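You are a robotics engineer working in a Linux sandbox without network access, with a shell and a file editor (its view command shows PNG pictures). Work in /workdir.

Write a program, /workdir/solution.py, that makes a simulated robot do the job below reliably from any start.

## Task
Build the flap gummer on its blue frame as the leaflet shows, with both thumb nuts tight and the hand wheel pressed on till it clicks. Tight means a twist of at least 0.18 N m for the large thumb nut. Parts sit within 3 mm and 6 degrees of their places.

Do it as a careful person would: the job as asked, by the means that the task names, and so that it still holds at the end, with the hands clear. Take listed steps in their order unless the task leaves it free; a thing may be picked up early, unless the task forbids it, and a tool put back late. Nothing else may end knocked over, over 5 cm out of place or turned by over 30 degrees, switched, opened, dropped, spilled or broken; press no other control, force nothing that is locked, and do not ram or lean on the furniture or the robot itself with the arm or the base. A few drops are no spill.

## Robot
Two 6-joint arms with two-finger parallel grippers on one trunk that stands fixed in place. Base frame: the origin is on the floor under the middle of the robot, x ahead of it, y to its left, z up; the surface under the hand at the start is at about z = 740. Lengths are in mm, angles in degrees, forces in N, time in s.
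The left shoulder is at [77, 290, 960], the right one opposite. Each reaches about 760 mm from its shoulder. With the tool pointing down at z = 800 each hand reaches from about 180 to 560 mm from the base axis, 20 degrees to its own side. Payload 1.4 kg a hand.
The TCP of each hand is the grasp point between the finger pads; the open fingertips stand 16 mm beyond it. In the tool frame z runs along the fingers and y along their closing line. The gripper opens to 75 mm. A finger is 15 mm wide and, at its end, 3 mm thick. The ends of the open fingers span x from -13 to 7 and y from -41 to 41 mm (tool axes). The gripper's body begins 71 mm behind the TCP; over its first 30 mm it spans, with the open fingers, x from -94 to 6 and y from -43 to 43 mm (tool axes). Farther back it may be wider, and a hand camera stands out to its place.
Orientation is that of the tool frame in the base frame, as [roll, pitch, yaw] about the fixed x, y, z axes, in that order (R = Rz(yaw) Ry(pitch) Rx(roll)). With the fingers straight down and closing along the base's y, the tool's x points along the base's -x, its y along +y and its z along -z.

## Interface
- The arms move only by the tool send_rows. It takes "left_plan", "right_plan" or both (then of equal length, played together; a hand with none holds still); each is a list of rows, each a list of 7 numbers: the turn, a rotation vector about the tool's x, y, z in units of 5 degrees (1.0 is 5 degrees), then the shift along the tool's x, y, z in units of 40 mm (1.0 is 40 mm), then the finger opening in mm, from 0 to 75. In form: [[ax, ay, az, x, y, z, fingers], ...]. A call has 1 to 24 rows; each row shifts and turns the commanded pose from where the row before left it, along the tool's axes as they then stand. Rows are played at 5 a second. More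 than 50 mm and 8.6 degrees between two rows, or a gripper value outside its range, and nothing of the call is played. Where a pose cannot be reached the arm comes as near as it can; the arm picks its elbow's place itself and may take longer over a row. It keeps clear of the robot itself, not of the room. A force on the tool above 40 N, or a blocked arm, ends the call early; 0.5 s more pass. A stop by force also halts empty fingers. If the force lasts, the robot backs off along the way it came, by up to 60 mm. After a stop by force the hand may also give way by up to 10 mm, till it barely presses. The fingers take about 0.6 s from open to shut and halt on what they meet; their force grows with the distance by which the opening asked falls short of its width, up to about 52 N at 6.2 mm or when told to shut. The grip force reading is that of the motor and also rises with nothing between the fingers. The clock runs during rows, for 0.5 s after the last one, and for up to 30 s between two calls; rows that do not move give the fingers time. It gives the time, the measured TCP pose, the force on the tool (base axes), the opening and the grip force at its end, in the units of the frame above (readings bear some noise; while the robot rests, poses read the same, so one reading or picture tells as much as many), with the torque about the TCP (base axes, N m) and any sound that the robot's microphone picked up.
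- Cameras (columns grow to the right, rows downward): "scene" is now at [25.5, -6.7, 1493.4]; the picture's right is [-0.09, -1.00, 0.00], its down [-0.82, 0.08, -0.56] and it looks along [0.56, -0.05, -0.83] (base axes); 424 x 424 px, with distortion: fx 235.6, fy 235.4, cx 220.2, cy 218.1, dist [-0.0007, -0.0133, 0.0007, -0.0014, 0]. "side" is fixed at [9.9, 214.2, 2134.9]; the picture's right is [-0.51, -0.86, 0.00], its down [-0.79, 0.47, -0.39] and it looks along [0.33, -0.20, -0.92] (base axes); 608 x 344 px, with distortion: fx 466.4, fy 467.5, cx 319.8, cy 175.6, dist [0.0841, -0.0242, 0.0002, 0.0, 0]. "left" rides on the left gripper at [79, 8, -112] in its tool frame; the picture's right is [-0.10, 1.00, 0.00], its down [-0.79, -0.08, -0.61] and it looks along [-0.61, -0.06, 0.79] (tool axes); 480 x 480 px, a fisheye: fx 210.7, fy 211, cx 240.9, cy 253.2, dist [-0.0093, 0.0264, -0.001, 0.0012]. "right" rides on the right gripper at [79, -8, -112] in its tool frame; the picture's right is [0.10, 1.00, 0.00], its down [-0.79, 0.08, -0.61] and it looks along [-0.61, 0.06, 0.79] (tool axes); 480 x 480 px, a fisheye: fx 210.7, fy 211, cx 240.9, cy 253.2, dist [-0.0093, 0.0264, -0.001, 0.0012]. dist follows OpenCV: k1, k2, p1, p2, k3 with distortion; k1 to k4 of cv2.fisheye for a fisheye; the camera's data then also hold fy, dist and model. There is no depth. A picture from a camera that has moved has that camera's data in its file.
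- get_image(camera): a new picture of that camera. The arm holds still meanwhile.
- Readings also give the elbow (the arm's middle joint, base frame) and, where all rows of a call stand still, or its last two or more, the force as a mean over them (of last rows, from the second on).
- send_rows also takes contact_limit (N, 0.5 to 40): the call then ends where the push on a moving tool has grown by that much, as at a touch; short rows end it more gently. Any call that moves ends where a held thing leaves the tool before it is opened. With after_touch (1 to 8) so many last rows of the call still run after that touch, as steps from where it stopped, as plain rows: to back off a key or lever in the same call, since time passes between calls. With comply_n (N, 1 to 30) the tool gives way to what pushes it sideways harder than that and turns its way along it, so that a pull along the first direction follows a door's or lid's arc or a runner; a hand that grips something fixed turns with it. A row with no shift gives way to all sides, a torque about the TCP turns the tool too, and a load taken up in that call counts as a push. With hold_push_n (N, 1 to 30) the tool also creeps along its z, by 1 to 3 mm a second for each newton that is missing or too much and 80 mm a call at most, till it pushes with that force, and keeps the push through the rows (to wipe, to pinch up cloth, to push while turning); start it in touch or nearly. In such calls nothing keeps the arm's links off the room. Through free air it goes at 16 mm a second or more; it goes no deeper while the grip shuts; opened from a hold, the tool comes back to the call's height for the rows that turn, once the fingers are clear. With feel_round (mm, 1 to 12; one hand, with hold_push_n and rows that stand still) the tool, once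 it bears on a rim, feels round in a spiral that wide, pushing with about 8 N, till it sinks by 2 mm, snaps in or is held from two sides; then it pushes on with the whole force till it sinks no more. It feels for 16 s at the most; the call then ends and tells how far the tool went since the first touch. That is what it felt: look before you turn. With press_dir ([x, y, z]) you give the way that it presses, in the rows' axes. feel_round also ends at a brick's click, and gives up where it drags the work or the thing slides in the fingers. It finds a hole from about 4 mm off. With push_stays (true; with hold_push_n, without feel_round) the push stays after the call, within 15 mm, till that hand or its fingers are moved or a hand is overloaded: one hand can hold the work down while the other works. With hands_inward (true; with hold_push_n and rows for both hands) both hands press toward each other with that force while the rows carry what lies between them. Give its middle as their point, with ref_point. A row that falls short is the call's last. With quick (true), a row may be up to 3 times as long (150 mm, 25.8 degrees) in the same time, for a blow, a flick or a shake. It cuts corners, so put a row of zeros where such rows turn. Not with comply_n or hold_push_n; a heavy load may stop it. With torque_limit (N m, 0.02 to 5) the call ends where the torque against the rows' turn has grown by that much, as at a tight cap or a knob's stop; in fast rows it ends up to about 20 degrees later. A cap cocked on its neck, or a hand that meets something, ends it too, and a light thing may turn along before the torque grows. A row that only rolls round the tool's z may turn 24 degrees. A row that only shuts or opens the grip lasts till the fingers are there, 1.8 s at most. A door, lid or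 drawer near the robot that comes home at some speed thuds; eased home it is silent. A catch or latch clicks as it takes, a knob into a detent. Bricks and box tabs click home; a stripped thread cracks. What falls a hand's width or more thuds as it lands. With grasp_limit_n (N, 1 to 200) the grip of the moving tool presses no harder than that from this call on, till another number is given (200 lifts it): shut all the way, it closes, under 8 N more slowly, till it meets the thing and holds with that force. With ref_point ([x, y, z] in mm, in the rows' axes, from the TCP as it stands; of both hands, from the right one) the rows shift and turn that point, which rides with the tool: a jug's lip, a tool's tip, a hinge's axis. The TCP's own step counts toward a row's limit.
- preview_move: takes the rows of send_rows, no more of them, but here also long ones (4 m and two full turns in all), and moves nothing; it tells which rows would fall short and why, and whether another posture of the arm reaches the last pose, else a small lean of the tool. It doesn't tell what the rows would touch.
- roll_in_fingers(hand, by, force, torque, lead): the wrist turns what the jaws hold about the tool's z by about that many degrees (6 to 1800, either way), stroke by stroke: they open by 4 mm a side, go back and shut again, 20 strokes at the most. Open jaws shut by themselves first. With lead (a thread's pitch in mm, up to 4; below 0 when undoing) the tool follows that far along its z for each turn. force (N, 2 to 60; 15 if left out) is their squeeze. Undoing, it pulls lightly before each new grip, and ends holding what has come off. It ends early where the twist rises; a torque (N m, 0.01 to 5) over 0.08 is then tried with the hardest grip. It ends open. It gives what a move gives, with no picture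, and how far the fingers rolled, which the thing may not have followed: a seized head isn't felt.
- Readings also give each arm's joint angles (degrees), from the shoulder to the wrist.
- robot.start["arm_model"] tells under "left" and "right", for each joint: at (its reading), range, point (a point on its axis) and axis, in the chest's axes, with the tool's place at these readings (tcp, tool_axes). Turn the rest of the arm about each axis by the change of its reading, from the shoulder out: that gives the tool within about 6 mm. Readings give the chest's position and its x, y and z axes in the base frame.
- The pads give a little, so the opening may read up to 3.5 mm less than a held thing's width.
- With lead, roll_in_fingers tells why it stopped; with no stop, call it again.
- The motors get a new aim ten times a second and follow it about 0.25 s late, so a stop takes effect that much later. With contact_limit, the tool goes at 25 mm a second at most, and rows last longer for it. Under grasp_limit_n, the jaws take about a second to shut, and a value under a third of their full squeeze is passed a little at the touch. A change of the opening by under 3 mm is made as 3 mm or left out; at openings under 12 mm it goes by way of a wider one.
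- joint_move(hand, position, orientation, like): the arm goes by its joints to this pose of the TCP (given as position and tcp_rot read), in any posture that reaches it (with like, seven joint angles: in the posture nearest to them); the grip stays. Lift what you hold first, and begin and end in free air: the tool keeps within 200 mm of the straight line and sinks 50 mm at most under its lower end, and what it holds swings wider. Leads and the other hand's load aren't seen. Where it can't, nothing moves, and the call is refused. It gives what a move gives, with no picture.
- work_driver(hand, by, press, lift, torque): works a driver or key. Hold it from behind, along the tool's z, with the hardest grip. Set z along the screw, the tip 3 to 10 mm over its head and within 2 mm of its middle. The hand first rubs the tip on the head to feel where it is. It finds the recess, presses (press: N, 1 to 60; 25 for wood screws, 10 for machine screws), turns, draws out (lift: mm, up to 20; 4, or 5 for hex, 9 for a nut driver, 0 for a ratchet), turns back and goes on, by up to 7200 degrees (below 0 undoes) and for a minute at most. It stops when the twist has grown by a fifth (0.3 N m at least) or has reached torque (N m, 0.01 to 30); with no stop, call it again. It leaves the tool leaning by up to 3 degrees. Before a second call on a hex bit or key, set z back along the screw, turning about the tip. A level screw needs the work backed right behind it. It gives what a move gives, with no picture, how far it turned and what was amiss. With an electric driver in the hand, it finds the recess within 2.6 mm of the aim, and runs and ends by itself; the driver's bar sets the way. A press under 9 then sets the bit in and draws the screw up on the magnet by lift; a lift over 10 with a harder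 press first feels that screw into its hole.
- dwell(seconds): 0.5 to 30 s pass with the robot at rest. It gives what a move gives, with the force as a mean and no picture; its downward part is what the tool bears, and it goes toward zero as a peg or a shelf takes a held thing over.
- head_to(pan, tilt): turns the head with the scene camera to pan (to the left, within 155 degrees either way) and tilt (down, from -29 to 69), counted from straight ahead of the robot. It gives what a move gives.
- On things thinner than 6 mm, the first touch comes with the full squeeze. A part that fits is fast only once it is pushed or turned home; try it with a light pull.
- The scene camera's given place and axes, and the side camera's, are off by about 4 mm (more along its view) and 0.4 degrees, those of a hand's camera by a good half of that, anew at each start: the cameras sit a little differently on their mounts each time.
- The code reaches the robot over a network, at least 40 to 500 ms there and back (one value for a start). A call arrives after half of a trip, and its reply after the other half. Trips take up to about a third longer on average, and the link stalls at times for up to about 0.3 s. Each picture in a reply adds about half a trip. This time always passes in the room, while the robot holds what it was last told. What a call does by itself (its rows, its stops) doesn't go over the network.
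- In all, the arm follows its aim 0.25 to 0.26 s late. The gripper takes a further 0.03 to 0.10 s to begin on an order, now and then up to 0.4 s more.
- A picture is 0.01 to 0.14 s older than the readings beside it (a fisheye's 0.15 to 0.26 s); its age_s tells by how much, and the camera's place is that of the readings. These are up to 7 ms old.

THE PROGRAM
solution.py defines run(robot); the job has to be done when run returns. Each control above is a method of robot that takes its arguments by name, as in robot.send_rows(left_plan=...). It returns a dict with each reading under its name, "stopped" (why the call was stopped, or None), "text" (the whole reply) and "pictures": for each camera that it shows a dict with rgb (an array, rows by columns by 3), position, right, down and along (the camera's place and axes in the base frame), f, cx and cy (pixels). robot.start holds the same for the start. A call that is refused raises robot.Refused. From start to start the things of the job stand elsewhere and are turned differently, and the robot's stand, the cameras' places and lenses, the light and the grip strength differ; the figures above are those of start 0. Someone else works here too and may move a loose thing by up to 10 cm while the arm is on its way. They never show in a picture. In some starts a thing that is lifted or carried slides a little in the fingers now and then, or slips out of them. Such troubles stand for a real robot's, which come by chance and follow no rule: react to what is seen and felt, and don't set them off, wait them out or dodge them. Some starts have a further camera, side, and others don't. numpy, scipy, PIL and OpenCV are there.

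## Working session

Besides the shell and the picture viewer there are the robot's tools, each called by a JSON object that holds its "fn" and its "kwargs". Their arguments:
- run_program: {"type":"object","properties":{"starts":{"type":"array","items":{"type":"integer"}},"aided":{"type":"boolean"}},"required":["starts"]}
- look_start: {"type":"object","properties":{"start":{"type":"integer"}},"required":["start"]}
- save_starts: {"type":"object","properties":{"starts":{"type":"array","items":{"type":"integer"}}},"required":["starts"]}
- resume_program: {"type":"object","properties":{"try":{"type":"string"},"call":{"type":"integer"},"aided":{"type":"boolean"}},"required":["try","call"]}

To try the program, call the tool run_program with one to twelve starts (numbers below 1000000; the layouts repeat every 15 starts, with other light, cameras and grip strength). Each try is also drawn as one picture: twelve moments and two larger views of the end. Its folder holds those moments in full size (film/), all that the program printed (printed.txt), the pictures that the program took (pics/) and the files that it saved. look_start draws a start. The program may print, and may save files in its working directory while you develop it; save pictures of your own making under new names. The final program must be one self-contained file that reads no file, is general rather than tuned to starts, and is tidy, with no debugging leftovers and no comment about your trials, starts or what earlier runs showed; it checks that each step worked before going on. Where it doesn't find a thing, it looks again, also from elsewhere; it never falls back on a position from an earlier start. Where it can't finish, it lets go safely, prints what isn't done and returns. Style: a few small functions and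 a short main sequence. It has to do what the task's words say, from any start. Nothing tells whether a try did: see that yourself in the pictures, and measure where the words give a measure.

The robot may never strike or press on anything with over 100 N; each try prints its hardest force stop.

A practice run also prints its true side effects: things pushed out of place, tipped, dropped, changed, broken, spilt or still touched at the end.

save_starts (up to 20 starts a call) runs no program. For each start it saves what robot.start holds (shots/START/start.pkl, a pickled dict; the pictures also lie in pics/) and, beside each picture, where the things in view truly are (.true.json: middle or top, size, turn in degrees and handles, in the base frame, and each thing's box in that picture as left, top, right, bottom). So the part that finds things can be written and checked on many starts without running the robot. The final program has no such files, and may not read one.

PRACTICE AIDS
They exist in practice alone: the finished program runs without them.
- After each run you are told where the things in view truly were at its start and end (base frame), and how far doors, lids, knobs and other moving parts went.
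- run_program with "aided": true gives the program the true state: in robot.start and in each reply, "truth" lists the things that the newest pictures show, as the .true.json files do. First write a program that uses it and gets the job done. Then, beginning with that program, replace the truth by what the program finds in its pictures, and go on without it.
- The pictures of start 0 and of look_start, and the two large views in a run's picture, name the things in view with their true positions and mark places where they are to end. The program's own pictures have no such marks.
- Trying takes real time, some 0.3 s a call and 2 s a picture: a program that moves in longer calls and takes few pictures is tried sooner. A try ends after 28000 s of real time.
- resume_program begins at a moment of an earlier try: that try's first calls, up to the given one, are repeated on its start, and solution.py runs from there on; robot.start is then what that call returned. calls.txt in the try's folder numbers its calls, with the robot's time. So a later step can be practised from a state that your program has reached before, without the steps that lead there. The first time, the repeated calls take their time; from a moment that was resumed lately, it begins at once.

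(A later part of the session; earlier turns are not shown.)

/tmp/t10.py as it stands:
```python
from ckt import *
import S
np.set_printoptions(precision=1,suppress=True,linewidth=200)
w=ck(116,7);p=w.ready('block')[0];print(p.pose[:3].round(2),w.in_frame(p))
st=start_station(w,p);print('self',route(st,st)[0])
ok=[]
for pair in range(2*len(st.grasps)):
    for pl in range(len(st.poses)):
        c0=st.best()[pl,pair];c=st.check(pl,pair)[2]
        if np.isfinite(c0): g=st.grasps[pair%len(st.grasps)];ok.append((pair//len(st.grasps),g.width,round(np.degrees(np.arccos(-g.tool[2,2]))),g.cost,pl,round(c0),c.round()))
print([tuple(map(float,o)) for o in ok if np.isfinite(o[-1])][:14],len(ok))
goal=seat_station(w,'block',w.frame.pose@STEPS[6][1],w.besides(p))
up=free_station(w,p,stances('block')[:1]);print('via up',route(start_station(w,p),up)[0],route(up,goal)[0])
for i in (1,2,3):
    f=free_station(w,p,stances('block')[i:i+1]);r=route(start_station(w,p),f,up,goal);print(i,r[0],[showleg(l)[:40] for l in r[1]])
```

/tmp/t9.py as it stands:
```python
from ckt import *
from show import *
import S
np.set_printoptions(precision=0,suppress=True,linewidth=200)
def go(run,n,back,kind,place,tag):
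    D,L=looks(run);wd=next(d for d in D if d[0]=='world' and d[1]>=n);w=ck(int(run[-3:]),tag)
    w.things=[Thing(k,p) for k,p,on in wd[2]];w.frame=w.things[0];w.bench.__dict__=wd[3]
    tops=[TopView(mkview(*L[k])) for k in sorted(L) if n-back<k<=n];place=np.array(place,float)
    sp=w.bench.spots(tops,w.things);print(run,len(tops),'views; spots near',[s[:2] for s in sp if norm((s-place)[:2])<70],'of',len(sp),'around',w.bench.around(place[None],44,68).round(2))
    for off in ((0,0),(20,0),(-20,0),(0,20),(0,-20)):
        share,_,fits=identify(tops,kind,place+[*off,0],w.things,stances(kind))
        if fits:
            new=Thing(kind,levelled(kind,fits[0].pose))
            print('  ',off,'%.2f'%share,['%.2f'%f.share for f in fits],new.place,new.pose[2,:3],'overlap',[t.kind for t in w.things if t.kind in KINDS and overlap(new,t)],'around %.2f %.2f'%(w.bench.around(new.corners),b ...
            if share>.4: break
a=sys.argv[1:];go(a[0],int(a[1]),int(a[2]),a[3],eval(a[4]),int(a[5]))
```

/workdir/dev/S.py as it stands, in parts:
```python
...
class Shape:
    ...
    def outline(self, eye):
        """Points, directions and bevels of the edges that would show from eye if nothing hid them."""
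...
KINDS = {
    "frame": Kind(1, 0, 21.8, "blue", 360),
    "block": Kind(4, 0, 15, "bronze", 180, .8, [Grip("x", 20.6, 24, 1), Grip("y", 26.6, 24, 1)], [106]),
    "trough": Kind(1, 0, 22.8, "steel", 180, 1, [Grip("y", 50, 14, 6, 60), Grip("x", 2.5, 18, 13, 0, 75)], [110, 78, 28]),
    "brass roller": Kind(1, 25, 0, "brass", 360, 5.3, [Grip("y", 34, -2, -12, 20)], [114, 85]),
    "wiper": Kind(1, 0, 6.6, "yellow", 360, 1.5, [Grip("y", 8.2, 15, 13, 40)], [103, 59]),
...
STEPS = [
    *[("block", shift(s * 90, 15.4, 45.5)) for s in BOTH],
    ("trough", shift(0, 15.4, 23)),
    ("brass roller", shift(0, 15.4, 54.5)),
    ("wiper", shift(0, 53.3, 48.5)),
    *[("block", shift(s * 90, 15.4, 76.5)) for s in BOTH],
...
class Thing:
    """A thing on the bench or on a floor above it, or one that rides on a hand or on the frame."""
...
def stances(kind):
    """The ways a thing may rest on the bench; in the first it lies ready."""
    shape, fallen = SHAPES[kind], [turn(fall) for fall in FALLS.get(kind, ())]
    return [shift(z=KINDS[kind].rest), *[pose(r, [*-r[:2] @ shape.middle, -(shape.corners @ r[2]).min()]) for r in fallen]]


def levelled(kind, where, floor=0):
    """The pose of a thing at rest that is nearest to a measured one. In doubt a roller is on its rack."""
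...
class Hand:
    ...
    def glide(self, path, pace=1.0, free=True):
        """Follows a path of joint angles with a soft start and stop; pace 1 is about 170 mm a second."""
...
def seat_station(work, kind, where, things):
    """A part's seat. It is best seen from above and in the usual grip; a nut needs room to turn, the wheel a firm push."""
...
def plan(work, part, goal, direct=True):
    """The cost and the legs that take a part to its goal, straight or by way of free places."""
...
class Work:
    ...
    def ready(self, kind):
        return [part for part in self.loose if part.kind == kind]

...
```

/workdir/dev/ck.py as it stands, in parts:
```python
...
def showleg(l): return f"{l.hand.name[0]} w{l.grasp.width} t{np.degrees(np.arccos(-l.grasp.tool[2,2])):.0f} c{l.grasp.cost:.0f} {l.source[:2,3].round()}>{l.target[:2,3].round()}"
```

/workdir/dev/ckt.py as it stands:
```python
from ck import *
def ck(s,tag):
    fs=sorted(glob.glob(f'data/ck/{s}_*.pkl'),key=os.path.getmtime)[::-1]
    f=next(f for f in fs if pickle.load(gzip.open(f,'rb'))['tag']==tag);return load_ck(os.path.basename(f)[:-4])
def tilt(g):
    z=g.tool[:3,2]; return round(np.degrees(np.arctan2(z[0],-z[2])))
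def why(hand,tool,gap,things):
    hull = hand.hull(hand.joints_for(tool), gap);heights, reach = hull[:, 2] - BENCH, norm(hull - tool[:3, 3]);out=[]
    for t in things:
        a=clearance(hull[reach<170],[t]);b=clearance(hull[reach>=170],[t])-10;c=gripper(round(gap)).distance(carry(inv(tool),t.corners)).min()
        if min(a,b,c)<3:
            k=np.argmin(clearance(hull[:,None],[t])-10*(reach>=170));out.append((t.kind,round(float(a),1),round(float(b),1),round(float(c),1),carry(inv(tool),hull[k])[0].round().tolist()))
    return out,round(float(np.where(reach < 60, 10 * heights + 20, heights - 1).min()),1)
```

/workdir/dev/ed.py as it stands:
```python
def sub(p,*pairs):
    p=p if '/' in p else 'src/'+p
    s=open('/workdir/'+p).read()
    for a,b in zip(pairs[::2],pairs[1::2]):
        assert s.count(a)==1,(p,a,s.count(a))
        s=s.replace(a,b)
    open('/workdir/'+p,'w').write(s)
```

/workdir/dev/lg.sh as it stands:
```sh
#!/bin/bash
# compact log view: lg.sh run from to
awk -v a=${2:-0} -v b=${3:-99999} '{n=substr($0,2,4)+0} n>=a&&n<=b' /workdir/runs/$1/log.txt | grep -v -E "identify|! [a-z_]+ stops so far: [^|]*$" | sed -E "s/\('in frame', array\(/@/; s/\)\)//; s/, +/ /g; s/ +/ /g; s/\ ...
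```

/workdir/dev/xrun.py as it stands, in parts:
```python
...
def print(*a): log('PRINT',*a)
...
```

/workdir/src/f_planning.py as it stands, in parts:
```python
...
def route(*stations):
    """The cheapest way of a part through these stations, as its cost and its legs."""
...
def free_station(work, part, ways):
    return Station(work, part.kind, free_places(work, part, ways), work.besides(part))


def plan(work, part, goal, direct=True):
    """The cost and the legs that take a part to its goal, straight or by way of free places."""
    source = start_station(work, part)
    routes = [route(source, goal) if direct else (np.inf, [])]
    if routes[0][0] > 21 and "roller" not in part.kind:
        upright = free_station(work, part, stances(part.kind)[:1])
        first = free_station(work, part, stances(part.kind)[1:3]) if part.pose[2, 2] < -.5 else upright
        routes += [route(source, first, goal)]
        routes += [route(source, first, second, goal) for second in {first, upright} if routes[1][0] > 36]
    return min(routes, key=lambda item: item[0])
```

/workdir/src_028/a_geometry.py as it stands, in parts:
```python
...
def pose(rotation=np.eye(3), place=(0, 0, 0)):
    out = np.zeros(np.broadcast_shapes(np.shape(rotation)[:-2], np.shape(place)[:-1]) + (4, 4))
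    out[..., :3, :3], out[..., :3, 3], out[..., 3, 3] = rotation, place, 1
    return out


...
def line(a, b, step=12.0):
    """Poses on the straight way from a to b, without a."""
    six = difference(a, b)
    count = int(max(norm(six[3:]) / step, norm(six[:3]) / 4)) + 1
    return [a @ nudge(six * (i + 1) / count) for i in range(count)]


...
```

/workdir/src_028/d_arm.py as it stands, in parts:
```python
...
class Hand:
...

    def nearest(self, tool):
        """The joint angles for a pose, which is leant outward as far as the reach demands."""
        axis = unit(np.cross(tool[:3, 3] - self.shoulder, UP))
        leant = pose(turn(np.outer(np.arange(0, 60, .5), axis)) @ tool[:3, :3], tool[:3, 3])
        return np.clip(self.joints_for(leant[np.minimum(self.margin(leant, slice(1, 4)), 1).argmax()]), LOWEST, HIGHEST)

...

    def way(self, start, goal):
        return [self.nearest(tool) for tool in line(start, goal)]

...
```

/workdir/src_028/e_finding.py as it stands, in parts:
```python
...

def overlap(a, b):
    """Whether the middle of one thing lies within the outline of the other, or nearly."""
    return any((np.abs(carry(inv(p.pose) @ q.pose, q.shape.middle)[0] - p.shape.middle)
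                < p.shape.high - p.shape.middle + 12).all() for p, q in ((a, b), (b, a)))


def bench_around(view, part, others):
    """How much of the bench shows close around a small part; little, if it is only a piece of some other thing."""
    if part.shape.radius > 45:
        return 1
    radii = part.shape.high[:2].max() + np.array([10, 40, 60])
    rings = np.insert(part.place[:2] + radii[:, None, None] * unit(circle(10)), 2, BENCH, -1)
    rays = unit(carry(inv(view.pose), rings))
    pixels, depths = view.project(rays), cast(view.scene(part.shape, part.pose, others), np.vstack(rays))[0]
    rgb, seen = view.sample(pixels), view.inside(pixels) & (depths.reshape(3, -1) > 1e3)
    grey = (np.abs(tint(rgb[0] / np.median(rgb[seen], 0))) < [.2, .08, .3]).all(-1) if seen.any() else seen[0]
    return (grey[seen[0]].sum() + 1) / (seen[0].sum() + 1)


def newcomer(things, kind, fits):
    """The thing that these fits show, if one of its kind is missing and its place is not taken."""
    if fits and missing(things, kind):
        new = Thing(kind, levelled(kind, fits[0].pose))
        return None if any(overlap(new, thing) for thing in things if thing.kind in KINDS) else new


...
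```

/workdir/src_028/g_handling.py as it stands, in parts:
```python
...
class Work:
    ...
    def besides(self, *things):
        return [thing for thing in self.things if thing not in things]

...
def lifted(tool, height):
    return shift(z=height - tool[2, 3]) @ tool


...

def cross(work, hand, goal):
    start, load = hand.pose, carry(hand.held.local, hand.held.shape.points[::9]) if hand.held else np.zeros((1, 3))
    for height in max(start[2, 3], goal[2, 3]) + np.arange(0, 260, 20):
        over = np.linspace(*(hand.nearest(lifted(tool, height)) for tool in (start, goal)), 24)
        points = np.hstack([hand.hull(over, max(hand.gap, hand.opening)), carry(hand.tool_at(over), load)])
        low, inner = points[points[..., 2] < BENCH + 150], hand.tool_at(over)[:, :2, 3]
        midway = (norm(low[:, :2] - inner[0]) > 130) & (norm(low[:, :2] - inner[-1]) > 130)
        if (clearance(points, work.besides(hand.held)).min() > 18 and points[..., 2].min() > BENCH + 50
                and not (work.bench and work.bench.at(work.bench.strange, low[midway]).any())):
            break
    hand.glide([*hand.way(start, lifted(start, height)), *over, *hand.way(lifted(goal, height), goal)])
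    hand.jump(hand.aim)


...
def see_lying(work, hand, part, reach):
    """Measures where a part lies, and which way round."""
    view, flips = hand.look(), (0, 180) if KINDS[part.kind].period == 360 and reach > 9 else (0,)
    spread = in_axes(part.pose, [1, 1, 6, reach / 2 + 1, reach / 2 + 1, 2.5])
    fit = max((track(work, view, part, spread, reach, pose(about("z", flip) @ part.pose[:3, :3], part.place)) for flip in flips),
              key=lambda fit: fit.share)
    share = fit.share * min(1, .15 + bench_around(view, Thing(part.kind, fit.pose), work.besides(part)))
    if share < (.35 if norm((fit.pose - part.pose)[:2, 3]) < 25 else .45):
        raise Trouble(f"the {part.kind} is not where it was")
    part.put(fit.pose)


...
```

```bash
cd /workdir; cat > /tmp/e1.py <<'EOF'
from ed import sub
sub('d_arm.py',
'''    def nearest(self, tool):
        """The joint angles for a pose, which is leant outward as far as the reach demands."""''',
'''    def nearest(self, tool, spare=1):
        """The joint angles for a pose, which is leant outward till the joints have this margin to spare."""''',
'slice(1, 4)), 1).argmax()]','slice(1, 4)), spare).argmax()]',
'''    def way(self, start, goal):
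        return [self.nearest(tool) for tool in line(start, goal)]''',
'''    def way(self, start, goal, spare=1):
        return [self.nearest(tool, spare) for tool in line(start, goal)]''')
sub('f_planning.py',
'''        upright = free_station(work, part, stances(part.kind)[:1])
        first = free_station(work, part, stances(part.kind)[1:3]) if part.pose[2, 2] < -.5 else upright
        routes += [route(source, first, goal)]
        routes += [route(source, first, second, goal) for second in {first, upright} if routes[1][0] > 36]
''','''        upright = free_station(work, part, stances(part.kind)[:1])
        fallen = free_station(work, part, stances(part.kind)[1:3]) if part.pose[2, 2] < .5 else upright
        first = fallen if part.pose[2, 2] < -.5 else upright
        routes += [route(source, first, goal)]
        routes += [route(source, *stops, goal) for stops in {(first, first), (fallen, upright)} if routes[1][0] > 36]
''')
sub('g_handling.py',
'''    share = fit.share * min(1, .15 + bench_around(view, Thing(part.kind, fit.pose), work.besides(part)))
''','''    share = fit.share * min(1, .15 + bench_around(view, Thing(part.kind, fit.pose, part.floor), work.besides(part)))
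''')
sub('e_finding.py','''    if part.shape.radius > 45:
        return 1
''','''    if part.shape.radius > 45 or part.floor:
        return 1
''')
EOF
./py /tmp/e1.py; dev/mk.sh; ls runs 2>/dev/null | tail -3; ls -d */ ; grep -n "def looks" -A12 dev/show.py | head -30; grep -n "def line" -A8 src/a_geometry.py
```

```text
028_start117
028_start118
028_start119
__pycache__/
data/
dev/
pics/
runs/
shots/
src/
src_019/
src_020/
src_021/
src_023/
src_024/
src_025/
src_026/
src_027/
src_028/
start0/
v/
4:def looks(run):
5-    D=calls(run);pics=sorted((f for f in glob.glob(f'/workdir/runs/{run}/pics/*.png') if not os.path.basename(f).startswith('000')),key=lambda f:int(os.path.basename(f).split('_')[0]))
6-    L=[d for d in D if d[0]=='look'];pics=pics[len(pics)-len(L):] if len(pics)>len(L) else pics
7-    return D,{l[1]:(l,p) for l,p in zip(L,pics)}
8-def mkview(l,p,H={}):
9-    c=json.load(open(p[:-4]+'.json'));c['rgb']=cv2.imread(p)[...,::-1];c.setdefault('f',c.get('fx'));h=fake(l[2],l[6]);h.joints,h.gap,h.offsets=l[3:6];return View(c,h)
10-if __name__=='__main__':
11-    D,L=looks(sys.argv[1]);ims=[];size=int(os.environ.get('S',480))
12-    for n in map(int,sys.argv[2:]):
13-        n=max(k for k in L if k<=n);v=mkview(*L[n]);F={d[7]:d for d in sorted((d for d in D if d[0]=='fit' and d[1]==n and d[7]==os.environ.get('K',d[7])),key=lambda d:d[10])}
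14-        im=overlay(v,[(SHAPES[k],d[9],[Thing(*t) for t in d[12]]) for k,d in F.items()],size/480,os.environ.get('C','1')=='1',size).copy();cv2.putText(im,str(n),(5,20),0,.7,(255,255,0),2);ims.append(im)
15-    save('/tmp/o.png',grid(ims,int(os.environ.get('G',3))))
78:def line(a, b, step=12.0):
79-    """Poses on the straight way from a to b, without a."""
80-    six = difference(a, b)
81-    count = int(max(norm(six[3:]) / step, norm(six[:3]) / 4)) + 1
82-    return [a @ nudge(six * (i + 1) / count) for i in range(count)]
83-
84-
85-inv = np.linalg.inv
86-
```

```bash
cd /workdir; cat dev/cl.sh; ls tries | tail -12; history | tail -3; ./py /tmp/t10.py
```

```text
#!/bin/bash
# compact log without routine frame fits: cl.sh run from to
N=9999 W=${W:-140} dev/lg.sh $1 $2 $3 | grep -v -E "fit frame 0.[4-9]|lower off|settle|recover|push lead" | awk '{k=$1" "$2" "$3; if(k==p && $2=="fit"){if($4>b){b=$4;l=$0};next}; if(l)print l; l="";p=k; if($2=="fit"){b=$4;l=$0}else print}END{if(l)print l}' | sed -E 's/the commanded pose is.*//; s/\(the readings are.*//; s/ \(?(right|left) hand\)?//' | grep -v -E "^[0-9]+ [a-z_]+ TROUBLE" | head -${N:-100}
[[  -0.    -0.1    1.   382.2]
 [   0.     1.     0.1 -202.7]
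 [  -1.     0.    -0.   752.4]] [159.8 -45.3  12.4]
self 16.530659779975085
[(0.0, 26.6, 135.0, 0.0, 1.0, 15.0, 16.0), (0.0, 26.6, 135.0, 12.0, 1.0, 15.0, 17.0), (1.0, 26.6, 135.0, 0.0, 0.0, 4.0, 4.0), (1.0, 26.6, 135.0, 0.0, 1.0, 15.0, 16.0), (1.0, 26.6, 135.0, 0.0, 2.0, 15.0, 16.0), (1.0, 26.6, 135.0, 12.0, 0.0, 3.0, 4.0), (1.0, 26.6, 135.0, 12.0, 1.0, 15.0, 17.0), (1.0, 26.6, 135.0, 12.0, 2.0, 15.0, 16.0)] 9
via up inf 8.945979897198466
1 inf []
2 37.025643836753304 ['r w26.6 t135 c0 [ 382. -203.]>[ 368. -38', 'r w26.6 t56 c0 [ 368. -385.]>[ 516. -348', 'r w20.6 t10 c0 [ 516. -348.]>[ 440. -130']
3 inf []ls: cannot access 'tries': No such file or directory
```

```bash
cd /workdir; cat > /tmp/e2.py <<'EOF'
from ed import sub
sub('g_handling.py',
'''def cross(work, hand, goal):
''','''def cross(work, hand, goal, spare=4):
''',
'hand.nearest(lifted(tool, height)) for tool','hand.nearest(lifted(tool, height), spare) for tool',
'''    hand.glide([*hand.way(start, lifted(start, height)), *over, *hand.way(lifted(goal, height), goal)])''',
'''    hand.glide([*hand.way(start, lifted(start, height), spare), *over, *hand.way(lifted(goal, height), goal, spare)])''')
EOF
./py /tmp/e2.py; dev/mk.sh; N=60 W=150 dev/cl.sh 028_start116 0 9999 >/dev/null; N=9999 W=150 dev/lg.sh 028_start116 0 99999 | grep -n -i -E "Trying|Stopping|drop|search|take_stock" | head -40;  N=9999 W=190 dev/lg.sh 028_start112 0 99999 | grep -i -B6 -A3 "blocked" | head -60
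```

```text
14:98 PRINT Trying again since the right arm was stopped: stopped in row 6 (right hand): the held thing left the tool; the commanded pose is now the meas
17:107 search_plates [] 
18:107 search 20 missing ['block'] offsets [-0.4 -0.3 0 1.7 1.2 0] [-1.1 0.1 -0.4 3 1.9 0.1] 
501:637 FORCED DROP red roller 0.4 at [524.2 75.9 928.7] in frame [-111.7 109.8 188.7]
502:637 mount TROUBLE forced drop
503:637 PRINT Trying again since forced drop.
506:646 search 21 missing [] offsets [-0.8 -0.2 0.1 1.2 1.7 0.4] [-1.2 0.2 -0.4 3 1.8 -0.1] 
548:687 FORCED DROP cap 0.35 at [504.5 -281 920] in frame [245.6 70.7 176.3]
549:687 mount TROUBLE forced drop
550:687 PRINT Trying again since forced drop.
553:696 search_plates [] 
554:696 search 20 missing ['cap'] offsets [-0.8 -0.2 0.1 1.2 1.7 0.4] [-1.2 0.2 -0.4 3 1.8 -0.1] 
562:706 PRINT Trying again since the fingers do not get down beside the cap.
565:715 search 20 missing ['cap'] offsets [-0.8 -0.2 0.1 1.2 1.7 0.4] [-1.2 0.2 -0.4 3 1.8 -0.1] 
578:730 PRINT Trying again since the cap is not where it was.
581:739 search 20 missing ['cap'] offsets [-0.8 -0.2 0.1 1.2 1.7 0.4] [-1.2 0.2 -0.4 3 1.8 -0.1] 
606:776 PRINT Trying again since the left arm was stopped: stopped in row 9 (left hand): the held thing left the tool; the commanded pose is now the measu
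609:785 search 20 missing ['cap'] offsets [-0.8 -0.2 0.1 1.2 1.7 0.4] [-1.2 0.2 -0.4 3 1.8 -0.1] 
659:970 PRINT Trying again since the cap is not where it was.
662:979 search_plates [] 
663:979 search 20 missing ['cap'] offsets [-0.6 -0.1 0.2 1.3 1.4 0.3] [-1.3 0.1 -0.5 3 1.9 0.1] 
901:1189 PRINT Trying again since the right arm was stopped: stopped in row 8 (right hand): the held thing left the tool; the commanded pose is now the me
904:1198 search 20 missing ['cap'] offsets [-0.6 -0.1 0.2 1.3 1.4 0.3] [-1.3 0.1 -0.5 3 1.9 0.1] 
916:1211 PRINT Trying again since the right arm was stopped: stopped in row 7 (right hand): the held thing left the tool; the commanded pose is now the me
919:1220 search 20 missing ['cap'] offsets [-0.6 -0.1 0.2 1.3 1.4 0.3] [-1.3 0.1 -0.5 3 1.9 0.1] 
942:1245 PRINT Trying again since the nut is upside down.
1127:1425 FORCED DROP wheel 0.4 at [433.5 -319.1 812.6] in frame [279.3 3.1 72.4]
1128:1425 press_on TROUBLE forced drop
1129:1425 PRINT Trying again since forced drop.
1132:1435 search 20 missing ['cap'] offsets [-0.6 -0.1 0.2 1.3 1.4 0.3] [-1.3 0.1 -0.5 3 1.9 0.1] 
1290:1590 FORCED DROP fence 0.5 at [360.9 -458.4 765.7] in frame [415.5 -77.4 19.1]
1291:1590 set_down TROUBLE forced drop
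1292:1590 PRINT Trying again since forced drop.
1295:1599 search 20 missing ['cap'] offsets [-0.6 -0.1 0.2 1.3 1.4 0.3] [-1.3 0.1 -0.5 3 1.9 0.1] 
751 fit block 0.33 moved [-1.9 -0.1 0.7 0.2 0.5 -3.3] @[1.9 0.1 0.7 89.8 14.9 93.2] TRUE [89.7 14.8] foot 78 tilt 0
751 fit block 0.20 moved [0.6 -3.6 0.3 0.3 0.4 -3.6] @[-0.6 3.6 0.3 89.7 15 102.9] TRUE [89.7 14.8] foot 78 tilt 0
751 see_mounted [0.3 0.3 -0.1 -0.4 -0.3 0.7] 
751 mount 
751 CHECKPOINT 7
751 plan red roller 17.5 l w27.8 t30 c0 [641 142]>[441 -31] q[-35 43 -7 -55 -18 -35] 
752 ! send_rows stopped in row 24 (left hand): the arm was blocked; the commanded pose is now the measured one
753 pick TROUBLE the left arm was stopped: stopped in row 24 (left hand): the arm was blocked; the commanded pose is now the measured one
753 PRINT Trying again since the left arm was stopped: stopped in row 24 (left hand): the arm was blocked; the commanded pose is now the measured one.
754 grip 75/200 -> 75.0 0.1 z 68.2 F [2.4 -0.5 -0.7]
755 grip 75/200 -> 75.0 0.1 z 66.5 F [2.5 -0.5 -0.8]
757 ! send_rows stopped in row 24 (left hand): the arm was blocked; the commanded pose is now the measured one
758 search TROUBLE the left arm was stopped: stopped in row 24 (left hand): the arm was blocked; the commanded pose is now the measured one
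758 recover TROUBLE the left arm was stopped: stopped in row 24 (left hand): the arm was blocked; the commanded pose is now the measured one
834 survey 21 missing [] offsets [-2.6 -0.9 -0.1 -4.6 -0.5 1] [-2.8 0 -0.3 2.6 -0.7 2.8] cpu17
834 plan red roller 20.0 l w27.8 t30 c0 [639 142]>[436 -30] q[-35 42 -5 -56 -17 -34] 
838 ! send_rows stopped in row 24 (left hand): the arm was blocked; the commanded pose is now the measured one
839 pick TROUBLE the left arm was stopped: stopped in row 24 (left hand): the arm was blocked; the commanded pose is now the measured one
839 PRINT Trying again since the left arm was stopped: stopped in row 24 (left hand): the arm was blocked; the commanded pose is now the measured one.
840 grip 75/200 -> 75.0 0.1 z 315.6 F [2.4 0.2 0.5]
841 grip 75/200 -> 75.0 0.2 z 315.0 F [2.1 -0.4 1.1]
849 search 20 missing ['red roller'] offsets [-2.6 -0.9 -0.1 -4.6 -0.5 1] [-2.8 0 -0.3 2.6 -0.7 2.8] 
```

```bash
cd /workdir; N=9999 W=170 dev/lg.sh 028_start116 685 990 | grep -v -E "fit frame|settle|lower off" | head -120; cat dev/raw.py
```

```text
685 pick True 
686 ! send_rows heard: thud
687 FORCED DROP cap 0.35 at [504.5 -281 920] in frame [245.6 70.7 176.3]
687 mount TROUBLE forced drop
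687 PRINT Trying again since forced drop.
688 grip 71/200 -> 71.4 0.0 z 199.2 F [1.0 0.1 1.1]
689 grip 75/200 -> 75.0 0.1 z 199.2 F [2.2 -0.3 0.2]
696 search_plates [] 
696 search 20 missing ['cap'] offsets [-0.8 -0.2 0.1 1.2 1.7 0.4] [-1.2 0.2 -0.4 3 1.8 -0.1] 
696 recover 
696 plan cap 31.7 r w57.8 t45 c0 [682 -540]>[416 224] q[56 66 -25 -88 2 4] || l w57.8 t10 c0 [416 224]>[432 51] q[-34 43 -19 -31 -10 -52] 
699 fit cap 0.75 moved [0.2 0.7 0.4 -5 -3.2 3.5] z 3.5 
701 fit cap 0.71 moved [-0.1 0.3 0 -0.1 0.9 -0.8] z 2.7 
706 dip 21.0 went 1.3 F [-9.8 3.3 1.8]
706 pick TROUBLE the fingers do not get down beside the cap
706 PRINT Trying again since the fingers do not get down beside the cap.
707 grip 75/200 -> 75.0 0.1 z 34.5 F [-6.0 1.6 -1.1]
708 grip 75/200 -> 75.0 0.0 z 47.5 F [4.4 -0.6 -0.5]
715 search 20 missing ['cap'] offsets [-0.8 -0.2 0.1 1.2 1.7 0.4] [-1.2 0.2 -0.4 3 1.8 -0.1] 
715 recover 
715 plan cap 35.9 r w57.8 t45 c0 [682 -540]>[416 224] q[56 66 -25 -88 2 4] || l w57.8 t10 c0 [416 224]>[432 51] q[-34 43 -19 -31 -10 -52] 
719 fit cap 0.80 moved [-0.2 0.7 -0.3 -4.8 -0.7 2.9] z 2.9 
720 grip 0/200 -> 0.0 37.2 z 98.7 F [1.9 -0.7 -0.5]
724 dip 14.0 went 4.0 F [1.9 -0.2 1.8]
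725 push lead [-0.6 2.1 1.4 5.3 -0.4 -1] short [0.6 -0.2 -0.7 -1.5 0.3 0.4] off [-2.5 0.3 0.8 5.3 15.4 3.2] gap 0.0 F [1.3 -1.3 4.0] [0.0 -0.1 0.08]
726 push lead [-0.6 2.1 1.4 5.3 -0.4 -1] short [0.1 0.1 -0.6 0.8 -0.1 0.1] off [0.4 0 0.2 1 0.6 0.7] gap 0.0 F [-0.3 1.1 3.1] [-0.05 -0.09 -0.02]
727 push lead [-0.6 2.1 1.4 5.3 -0.4 -1] short [-0.1 0.1 -0.5 1.1 -1.1 -0] off [0.9 -1 -0.1 -4 -2.2 1.1] gap 0.0 F [0.2 0.3 4.6] [0.02 -0.16 0.05]
729 grip 75/200 -> 74.8 0.1 z 61.6 F [0.1 1.2 -1.1]
730 fit cap 0.33 moved [-0.3 -0.1 -4.8 -20.7 -39 1] z 1.0 
730 draw_nearer TROUBLE the cap is not where it was
730 PRINT Trying again since the cap is not where it was.
731 grip 75/200 -> 74.8 0.0 z 61.8 F [-0.2 -0.3 0.0]
732 grip 75/200 -> 74.8 0.1 z 61.7 F [-1.3 -0.5 -0.6]
739 search 20 missing ['cap'] offsets [-0.8 -0.2 0.1 1.2 1.7 0.4] [-1.2 0.2 -0.4 3 1.8 -0.1] 
739 recover 
739 plan cap 34.4 r w57.8 t45 c0 [677 -539]>[416 224] q[56 66 -25 -88 2 4] || l w57.8 t10 c0 [416 224]>[432 51] q[-34 43 -19 -31 -10 -52] 
742 fit cap 0.72 moved [0 0.6 0 -0.6 -1.5 4] z 4.0 
744 fit cap 0.67 moved [0.2 0.4 -0.6 0 1.7 -0.7] z 3.3 
748 dip 20.6 went 10.8 F [-5.9 2.5 1.9]
748 along sight -0.3
749 grip 0/200 -> 57.3 53.8 z 21.1 F [-2.9 -0.4 0.6]
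750 pick True 
754 fit cap 0.63 moved [-0.2 -0.5 -0.1 -3.8 0.1 -0] @[0.5 1.3 -32.4 -265.9 3.1 30.6] TRUE [-267.4 0.8] foot 24 tilt 1
758 grip 0/200 -> 57.3 53.7 z 25.0 F [1.0 0.9 -1.0]
759 grip 75/200 -> 75.0 0.1 z 25.1 F [0.8 0.4 0.1]
760 set_down 
760 plan cap 13.8 l w57.8 t10 c0 [420 232]>[432 51] q[-34 43 -19 -31 -10 -52] 
767 fit cap 0.80 moved [0.3 -0.3 0.2 -0.4 2.7 -0.8] z -0.8 
769 fit cap 0.77 moved [0.1 0 -0.1 -0.1 -0.4 0.2] z -0.6 
772 dip 14.6 went 5.8 F [-2.3 0.3 4.5]
772 along sight -0.8
773 grip 0/200 -> 57.5 53.6 z 17.9 F [-0.1 0.4 -0.2]
774 pick True 
775 ! send_rows heard: thud | stopped in row 9 (left hand): the held thing left the tool; the commanded pose is now the measured one
776 mount TROUBLE the left arm was stopped: stopped in row 9 (left hand): the held thing left the tool; the commanded pose is now the measured one
776 PRINT Trying again since the left arm was stopped: stopped in row 9 (left hand): the held thing left the tool; the commanded pose is now the measured one.
777 grip 0/200 -> 0.0 41.1 z 189.1 F [0.3 0.7 -0.3]
778 grip 20/200 -> 20.0 0.0 z 189.1 F [0.5 0.3 -0.3]
785 search 20 missing ['cap'] offsets [-0.8 -0.2 0.1 1.2 1.7 0.4] [-1.2 0.2 -0.4 3 1.8 -0.1] 
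785 recover 
785 plan cap 17.3 l w57.8 t0 c0 [421 230]>[432 51] q[-37 50 -32 -20 -2 -50] 
788 fit cap 0.80 moved [0 0.4 0 -0.7 -0.7 -1] z -1.0 
790 fit cap 0.76 moved [0.2 -0.2 0 -0.2 -0.6 0] z -0.9 
793 dip 13.1 went 4.2 F [-3.6 -0.1 4.6]
793 along sight -0.8
794 grip 0/200 -> 57.6 53.5 z 17.2 F [-0.9 0.4 0.1]
795 pick True 
798 fit cap 0.56 moved [0.2 1 0 -2.3 -0.3 -0] @[0.5 0.8 -0.1 -91.4 16 169.2] TRUE [-90.2 18.6] foot 167 tilt 3
800 fit cap 0.55 moved [0.2 0.3 -0.4 0 0 -0] @[0.3 0.5 -0.4 -90.1 16 144.7] TRUE [-90.3 16.6] foot 142 tilt 3
803 fit cap 0.58 moved [0 -0.3 0.2 0.1 -0.1 0] @[0.7 -0.4 0.8 -89.1 16.2 144.6] TRUE [-87.3 16.4] foot 142 tilt 4
808 dip 19.7 went 4.4 F [-0.9 1.3 2.3]
808 along sight -2.2
810 fit cap 0.63 moved [-0.1 0.4 0 -0.1 0.2 0] @[-0.8 0.9 0 -90.5 14.7 142.2] TRUE [-90.4 14.6] foot 141 tilt 3
815 dip 17.8 went 17.1 F [-1.6 0.9 -1.7]
815 enter 
817 fit cap 0.68 moved [0 0 0.1 0 0.1 0] @[0.1 -0.2 0.3 -89.2 16.4 129.2] TRUE [-90.4 15.6] foot 129 tilt 4
824 dip 22.5 went 19.0 F [-4.1 2.0 -0.7]
824 enter 
825 sink True 
826 grip 0/200 -> 57.6 53.8 z 132.3 F [0.1 1.0 -0.7]
827 grip 75/200 -> 74.6 0.0 z 132.3 F [-1.5 0.5 -0.4]
829 fit cap 0.78 moved [0.3 -0.1 0 -0.3 0.1 1.1] @[0.3 -0.1 0 -90.3 15.5 109.6] TRUE [-90.4 15.6] foot 110 tilt 0
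829 fit cap 0.77 moved [0.9 -0.1 0.3 -0.7 0.3 -4] @[0.9 -0.1 0.3 -90.7 15.7 110.5] TRUE [-90.4 15.6] foot 110 tilt 0
829 fit cap 0.76 moved [1.4 0 0.5 -1.2 0.5 -8.9] @[1.4 0 0.5 -91.2 15.9 111.6] TRUE [-90.4 15.6] foot 110 tilt 0
829 fit cap 0.18 moved [-1.6 0 1.3 0.6 3.2 -2.1] @[-1.6 0 1.3 -89.4 18.6 126.4] TRUE [-90.4 15.6] foot 110 tilt 0
829 fit cap 0.16 moved [1.5 0 -1.1 -0.2 -0.2 -0.9] @[1.5 0 -1.1 -90.2 15.2 137.6] TRUE [-90.4 15.6] foot 110 tilt 0
829 see_mounted [0.3 -0.1 0 0.1 0.3 1.1] 
829 mount 
829 CHECKPOINT 9
966 survey 21 missing [] offsets [-0.6 -0.1 0.2 1.3 1.4 0.3] [-1.3 0.1 -0.5 3 1.9 0.1] cpu46
966 plan cap inf 
970 fit cap 0.28 moved [0.3 0.2 -2.8 -19.1 -1.6 -1.1] z -1.1 
970 draw_nearer TROUBLE the cap is not where it was
970 PRINT Trying again since the cap is not where it was.
971 grip 75/200 -> 74.6 0.1 z 111.6 F [-4.1 0.7 -0.5]
972 grip 75/200 -> 74.6 0.0 z 111.8 F [-4.8 1.3 0.1]
979 search_plates [] 
979 search 20 missing ['cap'] offsets [-0.6 -0.1 0.2 1.3 1.4 0.3] [-1.3 0.1 -0.5 3 1.9 0.1] 
979 recover 
979 GAVE UP 9 no more surveys
979 CHECKPOINT 10
979 plan buffer 14.9 r w18 t20 c0 [490 -283]>[450 51] q[33 54 -35 -27 18 -104] 
979 plan buffer 14.6 r w18 t20 c0 [449 -340]>[450 51] q[33 54 -35 -27 18 -104] 
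986 fit buffer 0.69 moved [0.5 -0.1 0 -0.1 -2.2 0.8] z 0.8 
988 fit buffer 0.60 moved [-0.2 0.4 0 0.1 0 -0.7] z 0.2 
# raw.py RUN hand from to : joint readings per call
from show import *
np.set_printoptions(precision=1,suppress=True,linewidth=200)
run,name,a,b=sys.argv[1],sys.argv[2],int(sys.argv[3]),int(sys.argv[4]);side=1 if name=='left' else -1
for d in calls(run):
    if d[0]=='call' and a<=d[1]<=b and name+'_position' in d[4] and d[2]!='get_image':
        r=d[4];q=np.delete(r[name + "_joint angles"], 2) * [-side, 1, 1, 1, side, side] - [0, 0, 90, 90, 90 * side, 0];rows=d[3].get(name+'_plan')
        print(d[1],d[2][:4],len(rows) if rows else '','q',q,'p',np.array(r[name+'_position']),'w',r[name+'_width'],'F',r[name+'_force'],(r['stopped'] or '')[:14])
```

```bash
cd /workdir; grep -n "overlap" src/*.py; cat > /tmp/e3.py <<'EOF'
from ed import sub
sub('e_finding.py',
'''def overlap(a, b):
    """Whether the middle of one thing lies within the outline of the other, or nearly."""''',
'''def overlap(a, b, margin):
    """Whether the middle of one thing lies within this margin of the other's outline."""''',
'p.shape.middle + 12).all()','p.shape.middle + margin).all()',
'''        new = Thing(kind, levelled(kind, fits[0].pose))
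        return None if any(overlap(new, thing) for thing in things if thing.kind in KINDS) else new''',
'''        new, margin = Thing(kind, levelled(kind, fits[0].pose)), 3 if fits[0].share > .6 else 12
        return None if any(overlap(new, thing, margin) for thing in things if thing.kind in KINDS) else new''')
EOF
./py /tmp/e3.py; dev/mk.sh; sed -i 's/overlap(new,t)/overlap(new,t,3)/' /tmp/t9.py; ./py /tmp/t9.py 028_start116 696 8 cap "(479,-370,740)" 9; cat > /tmp/t11.py <<'EOF'
from ckt import *
import time
w=ck(116,7);p=w.ready('block')[0]
t=time.time();c,legs=plan(w,p,seat_station(w,'block',w.frame.pose@STEPS[6][1],w.besides(p)));print(c,[showleg(l)[:40] for l in legs],time.time()-t)
EOF
./py /tmp/t11.py
```

```text
src/e_finding.py:254:def overlap(a, b):
src/e_finding.py:277:        return None if any(overlap(new, thing) for thing in things if thing.kind in KINDS) else new
028_start116 2 views; spots near [array([ 501., -381.]), array([ 458., -364.]), array([ 482., -342.])] of 12 around 1.0
   (0, 0) 0.64 ['0.84', '0.76'] [ 474. -366.  740.] [0. 0. 1.] overlap [] around 1.00 0.96
37.16569042035499 ['r w26.6 t135 c0 [ 382. -203.]>[ 368. -38', 'r w26.6 t56 c0 [ 368. -385.]>[ 516. -348', 'r w20.6 t20 c0 [ 516. -348.]>[ 440. -130'] 0.8115358352661133
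```

```bash
cd /workdir; nproc; for r in $(ls runs | cut -c1-3 | sort -u | tail -14); do n=$(ls -d runs/${r}_* | wc -l); a=$(stat -c %W runs/${r}_* | sort -n | head -1); b=$(stat -c %Y runs/${r}_*/calls.txt | sort -n | tail -1); c=$(cat runs/${r}_*/calls.txt | wc -l); echo $r n=$n $(date -d @$a +%H:%M) $(date -d @$b +%H:%M) calls=$c; done
```

```text
2
015 n=1 21:56 00:00 calls=73
016 n=2 21:59 00:00 calls=305
017 n=12 23:03 00:00 calls=1546
018 n=1 23:48 00:00 calls=216
019 n=9 00:03 00:00 calls=3863
020 n=9 00:54 00:00 calls=3876
021 n=9 01:42 00:00 calls=4841
022 n=1 03:12 00:00 calls=530
023 n=10 03:41 00:00 calls=12141
024 n=10 05:28 00:00 calls=16227
025 n=10 07:46 00:00 calls=13469
026 n=10 10:02 00:00 calls=12268
027 n=10 11:42 00:00 calls=13263
028 n=10 13:18 00:00 calls=15722
```

```bash
cd /workdir; for r in runs/027_* runs/028_* runs/026_* runs/025_*; do b=$(basename $r); echo "$b: $(N=99999 W=150 dev/lg.sh $b 0 99999 | awk '/ plan /{k=$3} /PRINT Trying/ && (/left the tool/ || /not in the fingers/ || /slid too/){printf "%s@%s%s ", k, $1, (/left the tool/?"":"(slid)")}')"; done
```

```text
027_start100: 
027_start101: 
027_start102: 
027_start103: block@141 
027_start104: 
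027_start105: 
027_start106: 
027_start107: block@357 cap@664 
027_start108: fence@1136(slid) 
027_start109: 
028_start110: nut@1137 table@1407 
028_start111: 
028_start112: trough@445(slid) 
028_start113: 
028_start114: 
028_start115: 
028_start116: block@98 cap@776 nut@1189 nut@1211 
028_start117: 
028_start118: 
028_start119: 
026_start48: 
026_start60: 
026_start62: 
026_start63: 
026_start65: wheel@1248(slid) 
026_start66: trough@291 
026_start67: 
026_start68: 
026_start69: block@397 
026_start84: brass@270 
025_start19: block@220 wiper@445 
025_start29: 
025_start48: nut@767 
025_start53: 
025_start58: block@285 
025_start61: 
025_start66: buffer@147 brass@350 red@521 nut@941 
025_start69: 
025_start70: 
025_start71: nut@727 
```

```bash
cd /workdir; grep -n -i -A14 "wheel" src/b_shapes.py | head -60; grep -n "def finger" -A14 src/b_shapes.py; cat dev/ckt.py; ls data | head -20; ls data | wc -l
```

```text
151:    "wheel": Shape(peg(0, 0, (15, 23), 27, "black"), peg(0, 0, (0, 15), 9, "black"), peg(0, 0, (22, 23.2), 6, "brass")),
152-    "table": Shape(box(79.9, 28, (0, 5.8), "cream"), *[hole(s * 66, t * 14, 5.8, 3.4) for s in BOTH for t in BOTH]),
153-    "fence": Shape(box(7, 25.8, (0, 15.6), "orange"), hole(0, -14, 15.6, 3.4), hole(0, 14, 15.6, 3.4)),
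154-    "mount": Shape(box((-60, 183), 435, (0, 160), "black"), step=20),
155-    "rest": Shape(*[box((s * 42, s * 54), 37, (0, 14), "wood") for s in BOTH]),
156-    "rack": Shape(box(100, 74.5, (0, 3.6), "wood"),
157-                  *[box((s * 83.5, s * 93.5), (y + t * 5, y + t * 15), (3.6, 29), "wood")
158-                    for s in BOTH for t in BOTH for y in (-40, 40)]),
159-}
160-
114:def finger(s, gap, more=0.0, colour="finger"):
115-    """One finger in the tool's axes, grown by more."""
116-    rings = [[(x, s * (gap / 2 + y), z) for x, y in ((back - more, -more), (5.5 + more, -more),
117-                                                     (5.5 + more, thick + more), (back - more, thick + more))]
118-             for z, back, thick in ((16 + more, -5, 3), (-10, -26, 9), (-35, -45, 20), (-52, -83, 28), (-64, -90, 28))]
119-    return [Solid(a, b, colour) for a, b in zip(rings, rings[1:])]
120-
121-
122-@functools.lru_cache
123:def finger_points(gap):
124-    return Shape(*finger(-1, gap), *finger(1, gap), step=7).points
125-
126-
127-@functools.lru_cache
128-def gripper(gap):
129-    return Shape(*finger(-1, gap), *finger(1, gap), *PALM, step=50)
130-
131-
132-BOTH = (-1, 1)
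133-PALM = [box((-90, 3), 44, (-90, -68), "finger"), peg(-44, 0, (-250, -90), 30, "finger")]
134-CAMERA = Solid(*[[(x, y, z) for x, z in ((90, -102), (106, -124), (84, -141), (67, -120))] for y in (-22, 22)], "finger")
135-HOUSING = Shape(*PALM, CAMERA, box((-45, -12), 22, (-90, -68), "finger"), box((3, 70), 15, (-140, -120), "finger"), step=16).points
136-SHAPES = {
137-    "frame": Shape(box(105, (-69.5, 71.2), (0, 21.8), "blue", 2.4), *frame_end(-1), *frame_end(1), step=2.5),
from ck import *
def ck(s,tag):
    fs=sorted(glob.glob(f'data/ck/{s}_*.pkl'),key=os.path.getmtime)[::-1]
    f=next(f for f in fs if pickle.load(gzip.open(f,'rb'))['tag']==tag);return load_ck(os.path.basename(f)[:-4])
def tilt(g):
    z=g.tool[:3,2]; return round(np.degrees(np.arctan2(z[0],-z[2])))
def why(hand,tool,gap,things):
    hull = hand.hull(hand.joints_for(tool), gap);heights, reach = hull[:, 2] - BENCH, norm(hull - tool[:3, 3]);out=[]
    for t in things:
        a=clearance(hull[reach<170],[t]);b=clearance(hull[reach>=170],[t])-10;c=gripper(round(gap)).distance(carry(inv(tool),t.corners)).min()
        if min(a,b,c)<3:
            k=np.argmin(clearance(hull[:,None],[t])-10*(reach>=170));out.append((t.kind,round(float(a),1),round(float(b),1),round(float(c),1),carry(inv(tool),hull[k])[0].round().tolist()))
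    return out,round(float(np.where(reach < 60, 10 * heights + 20, heights - 1).min()),1)
bench15.pkl
bench16.pkl
bench17.pkl
bench19.pkl
bench20.pkl
bench22.pkl
bench24.pkl
bench26.pkl
bench27.pkl
bench29.pkl
ck
frame3.pkl
held_023.pkl
held_024.pkl
long1.pkl
patched15.pkl
patched16.pkl
patched17.pkl
patched19.pkl
patched20.pkl
46
```

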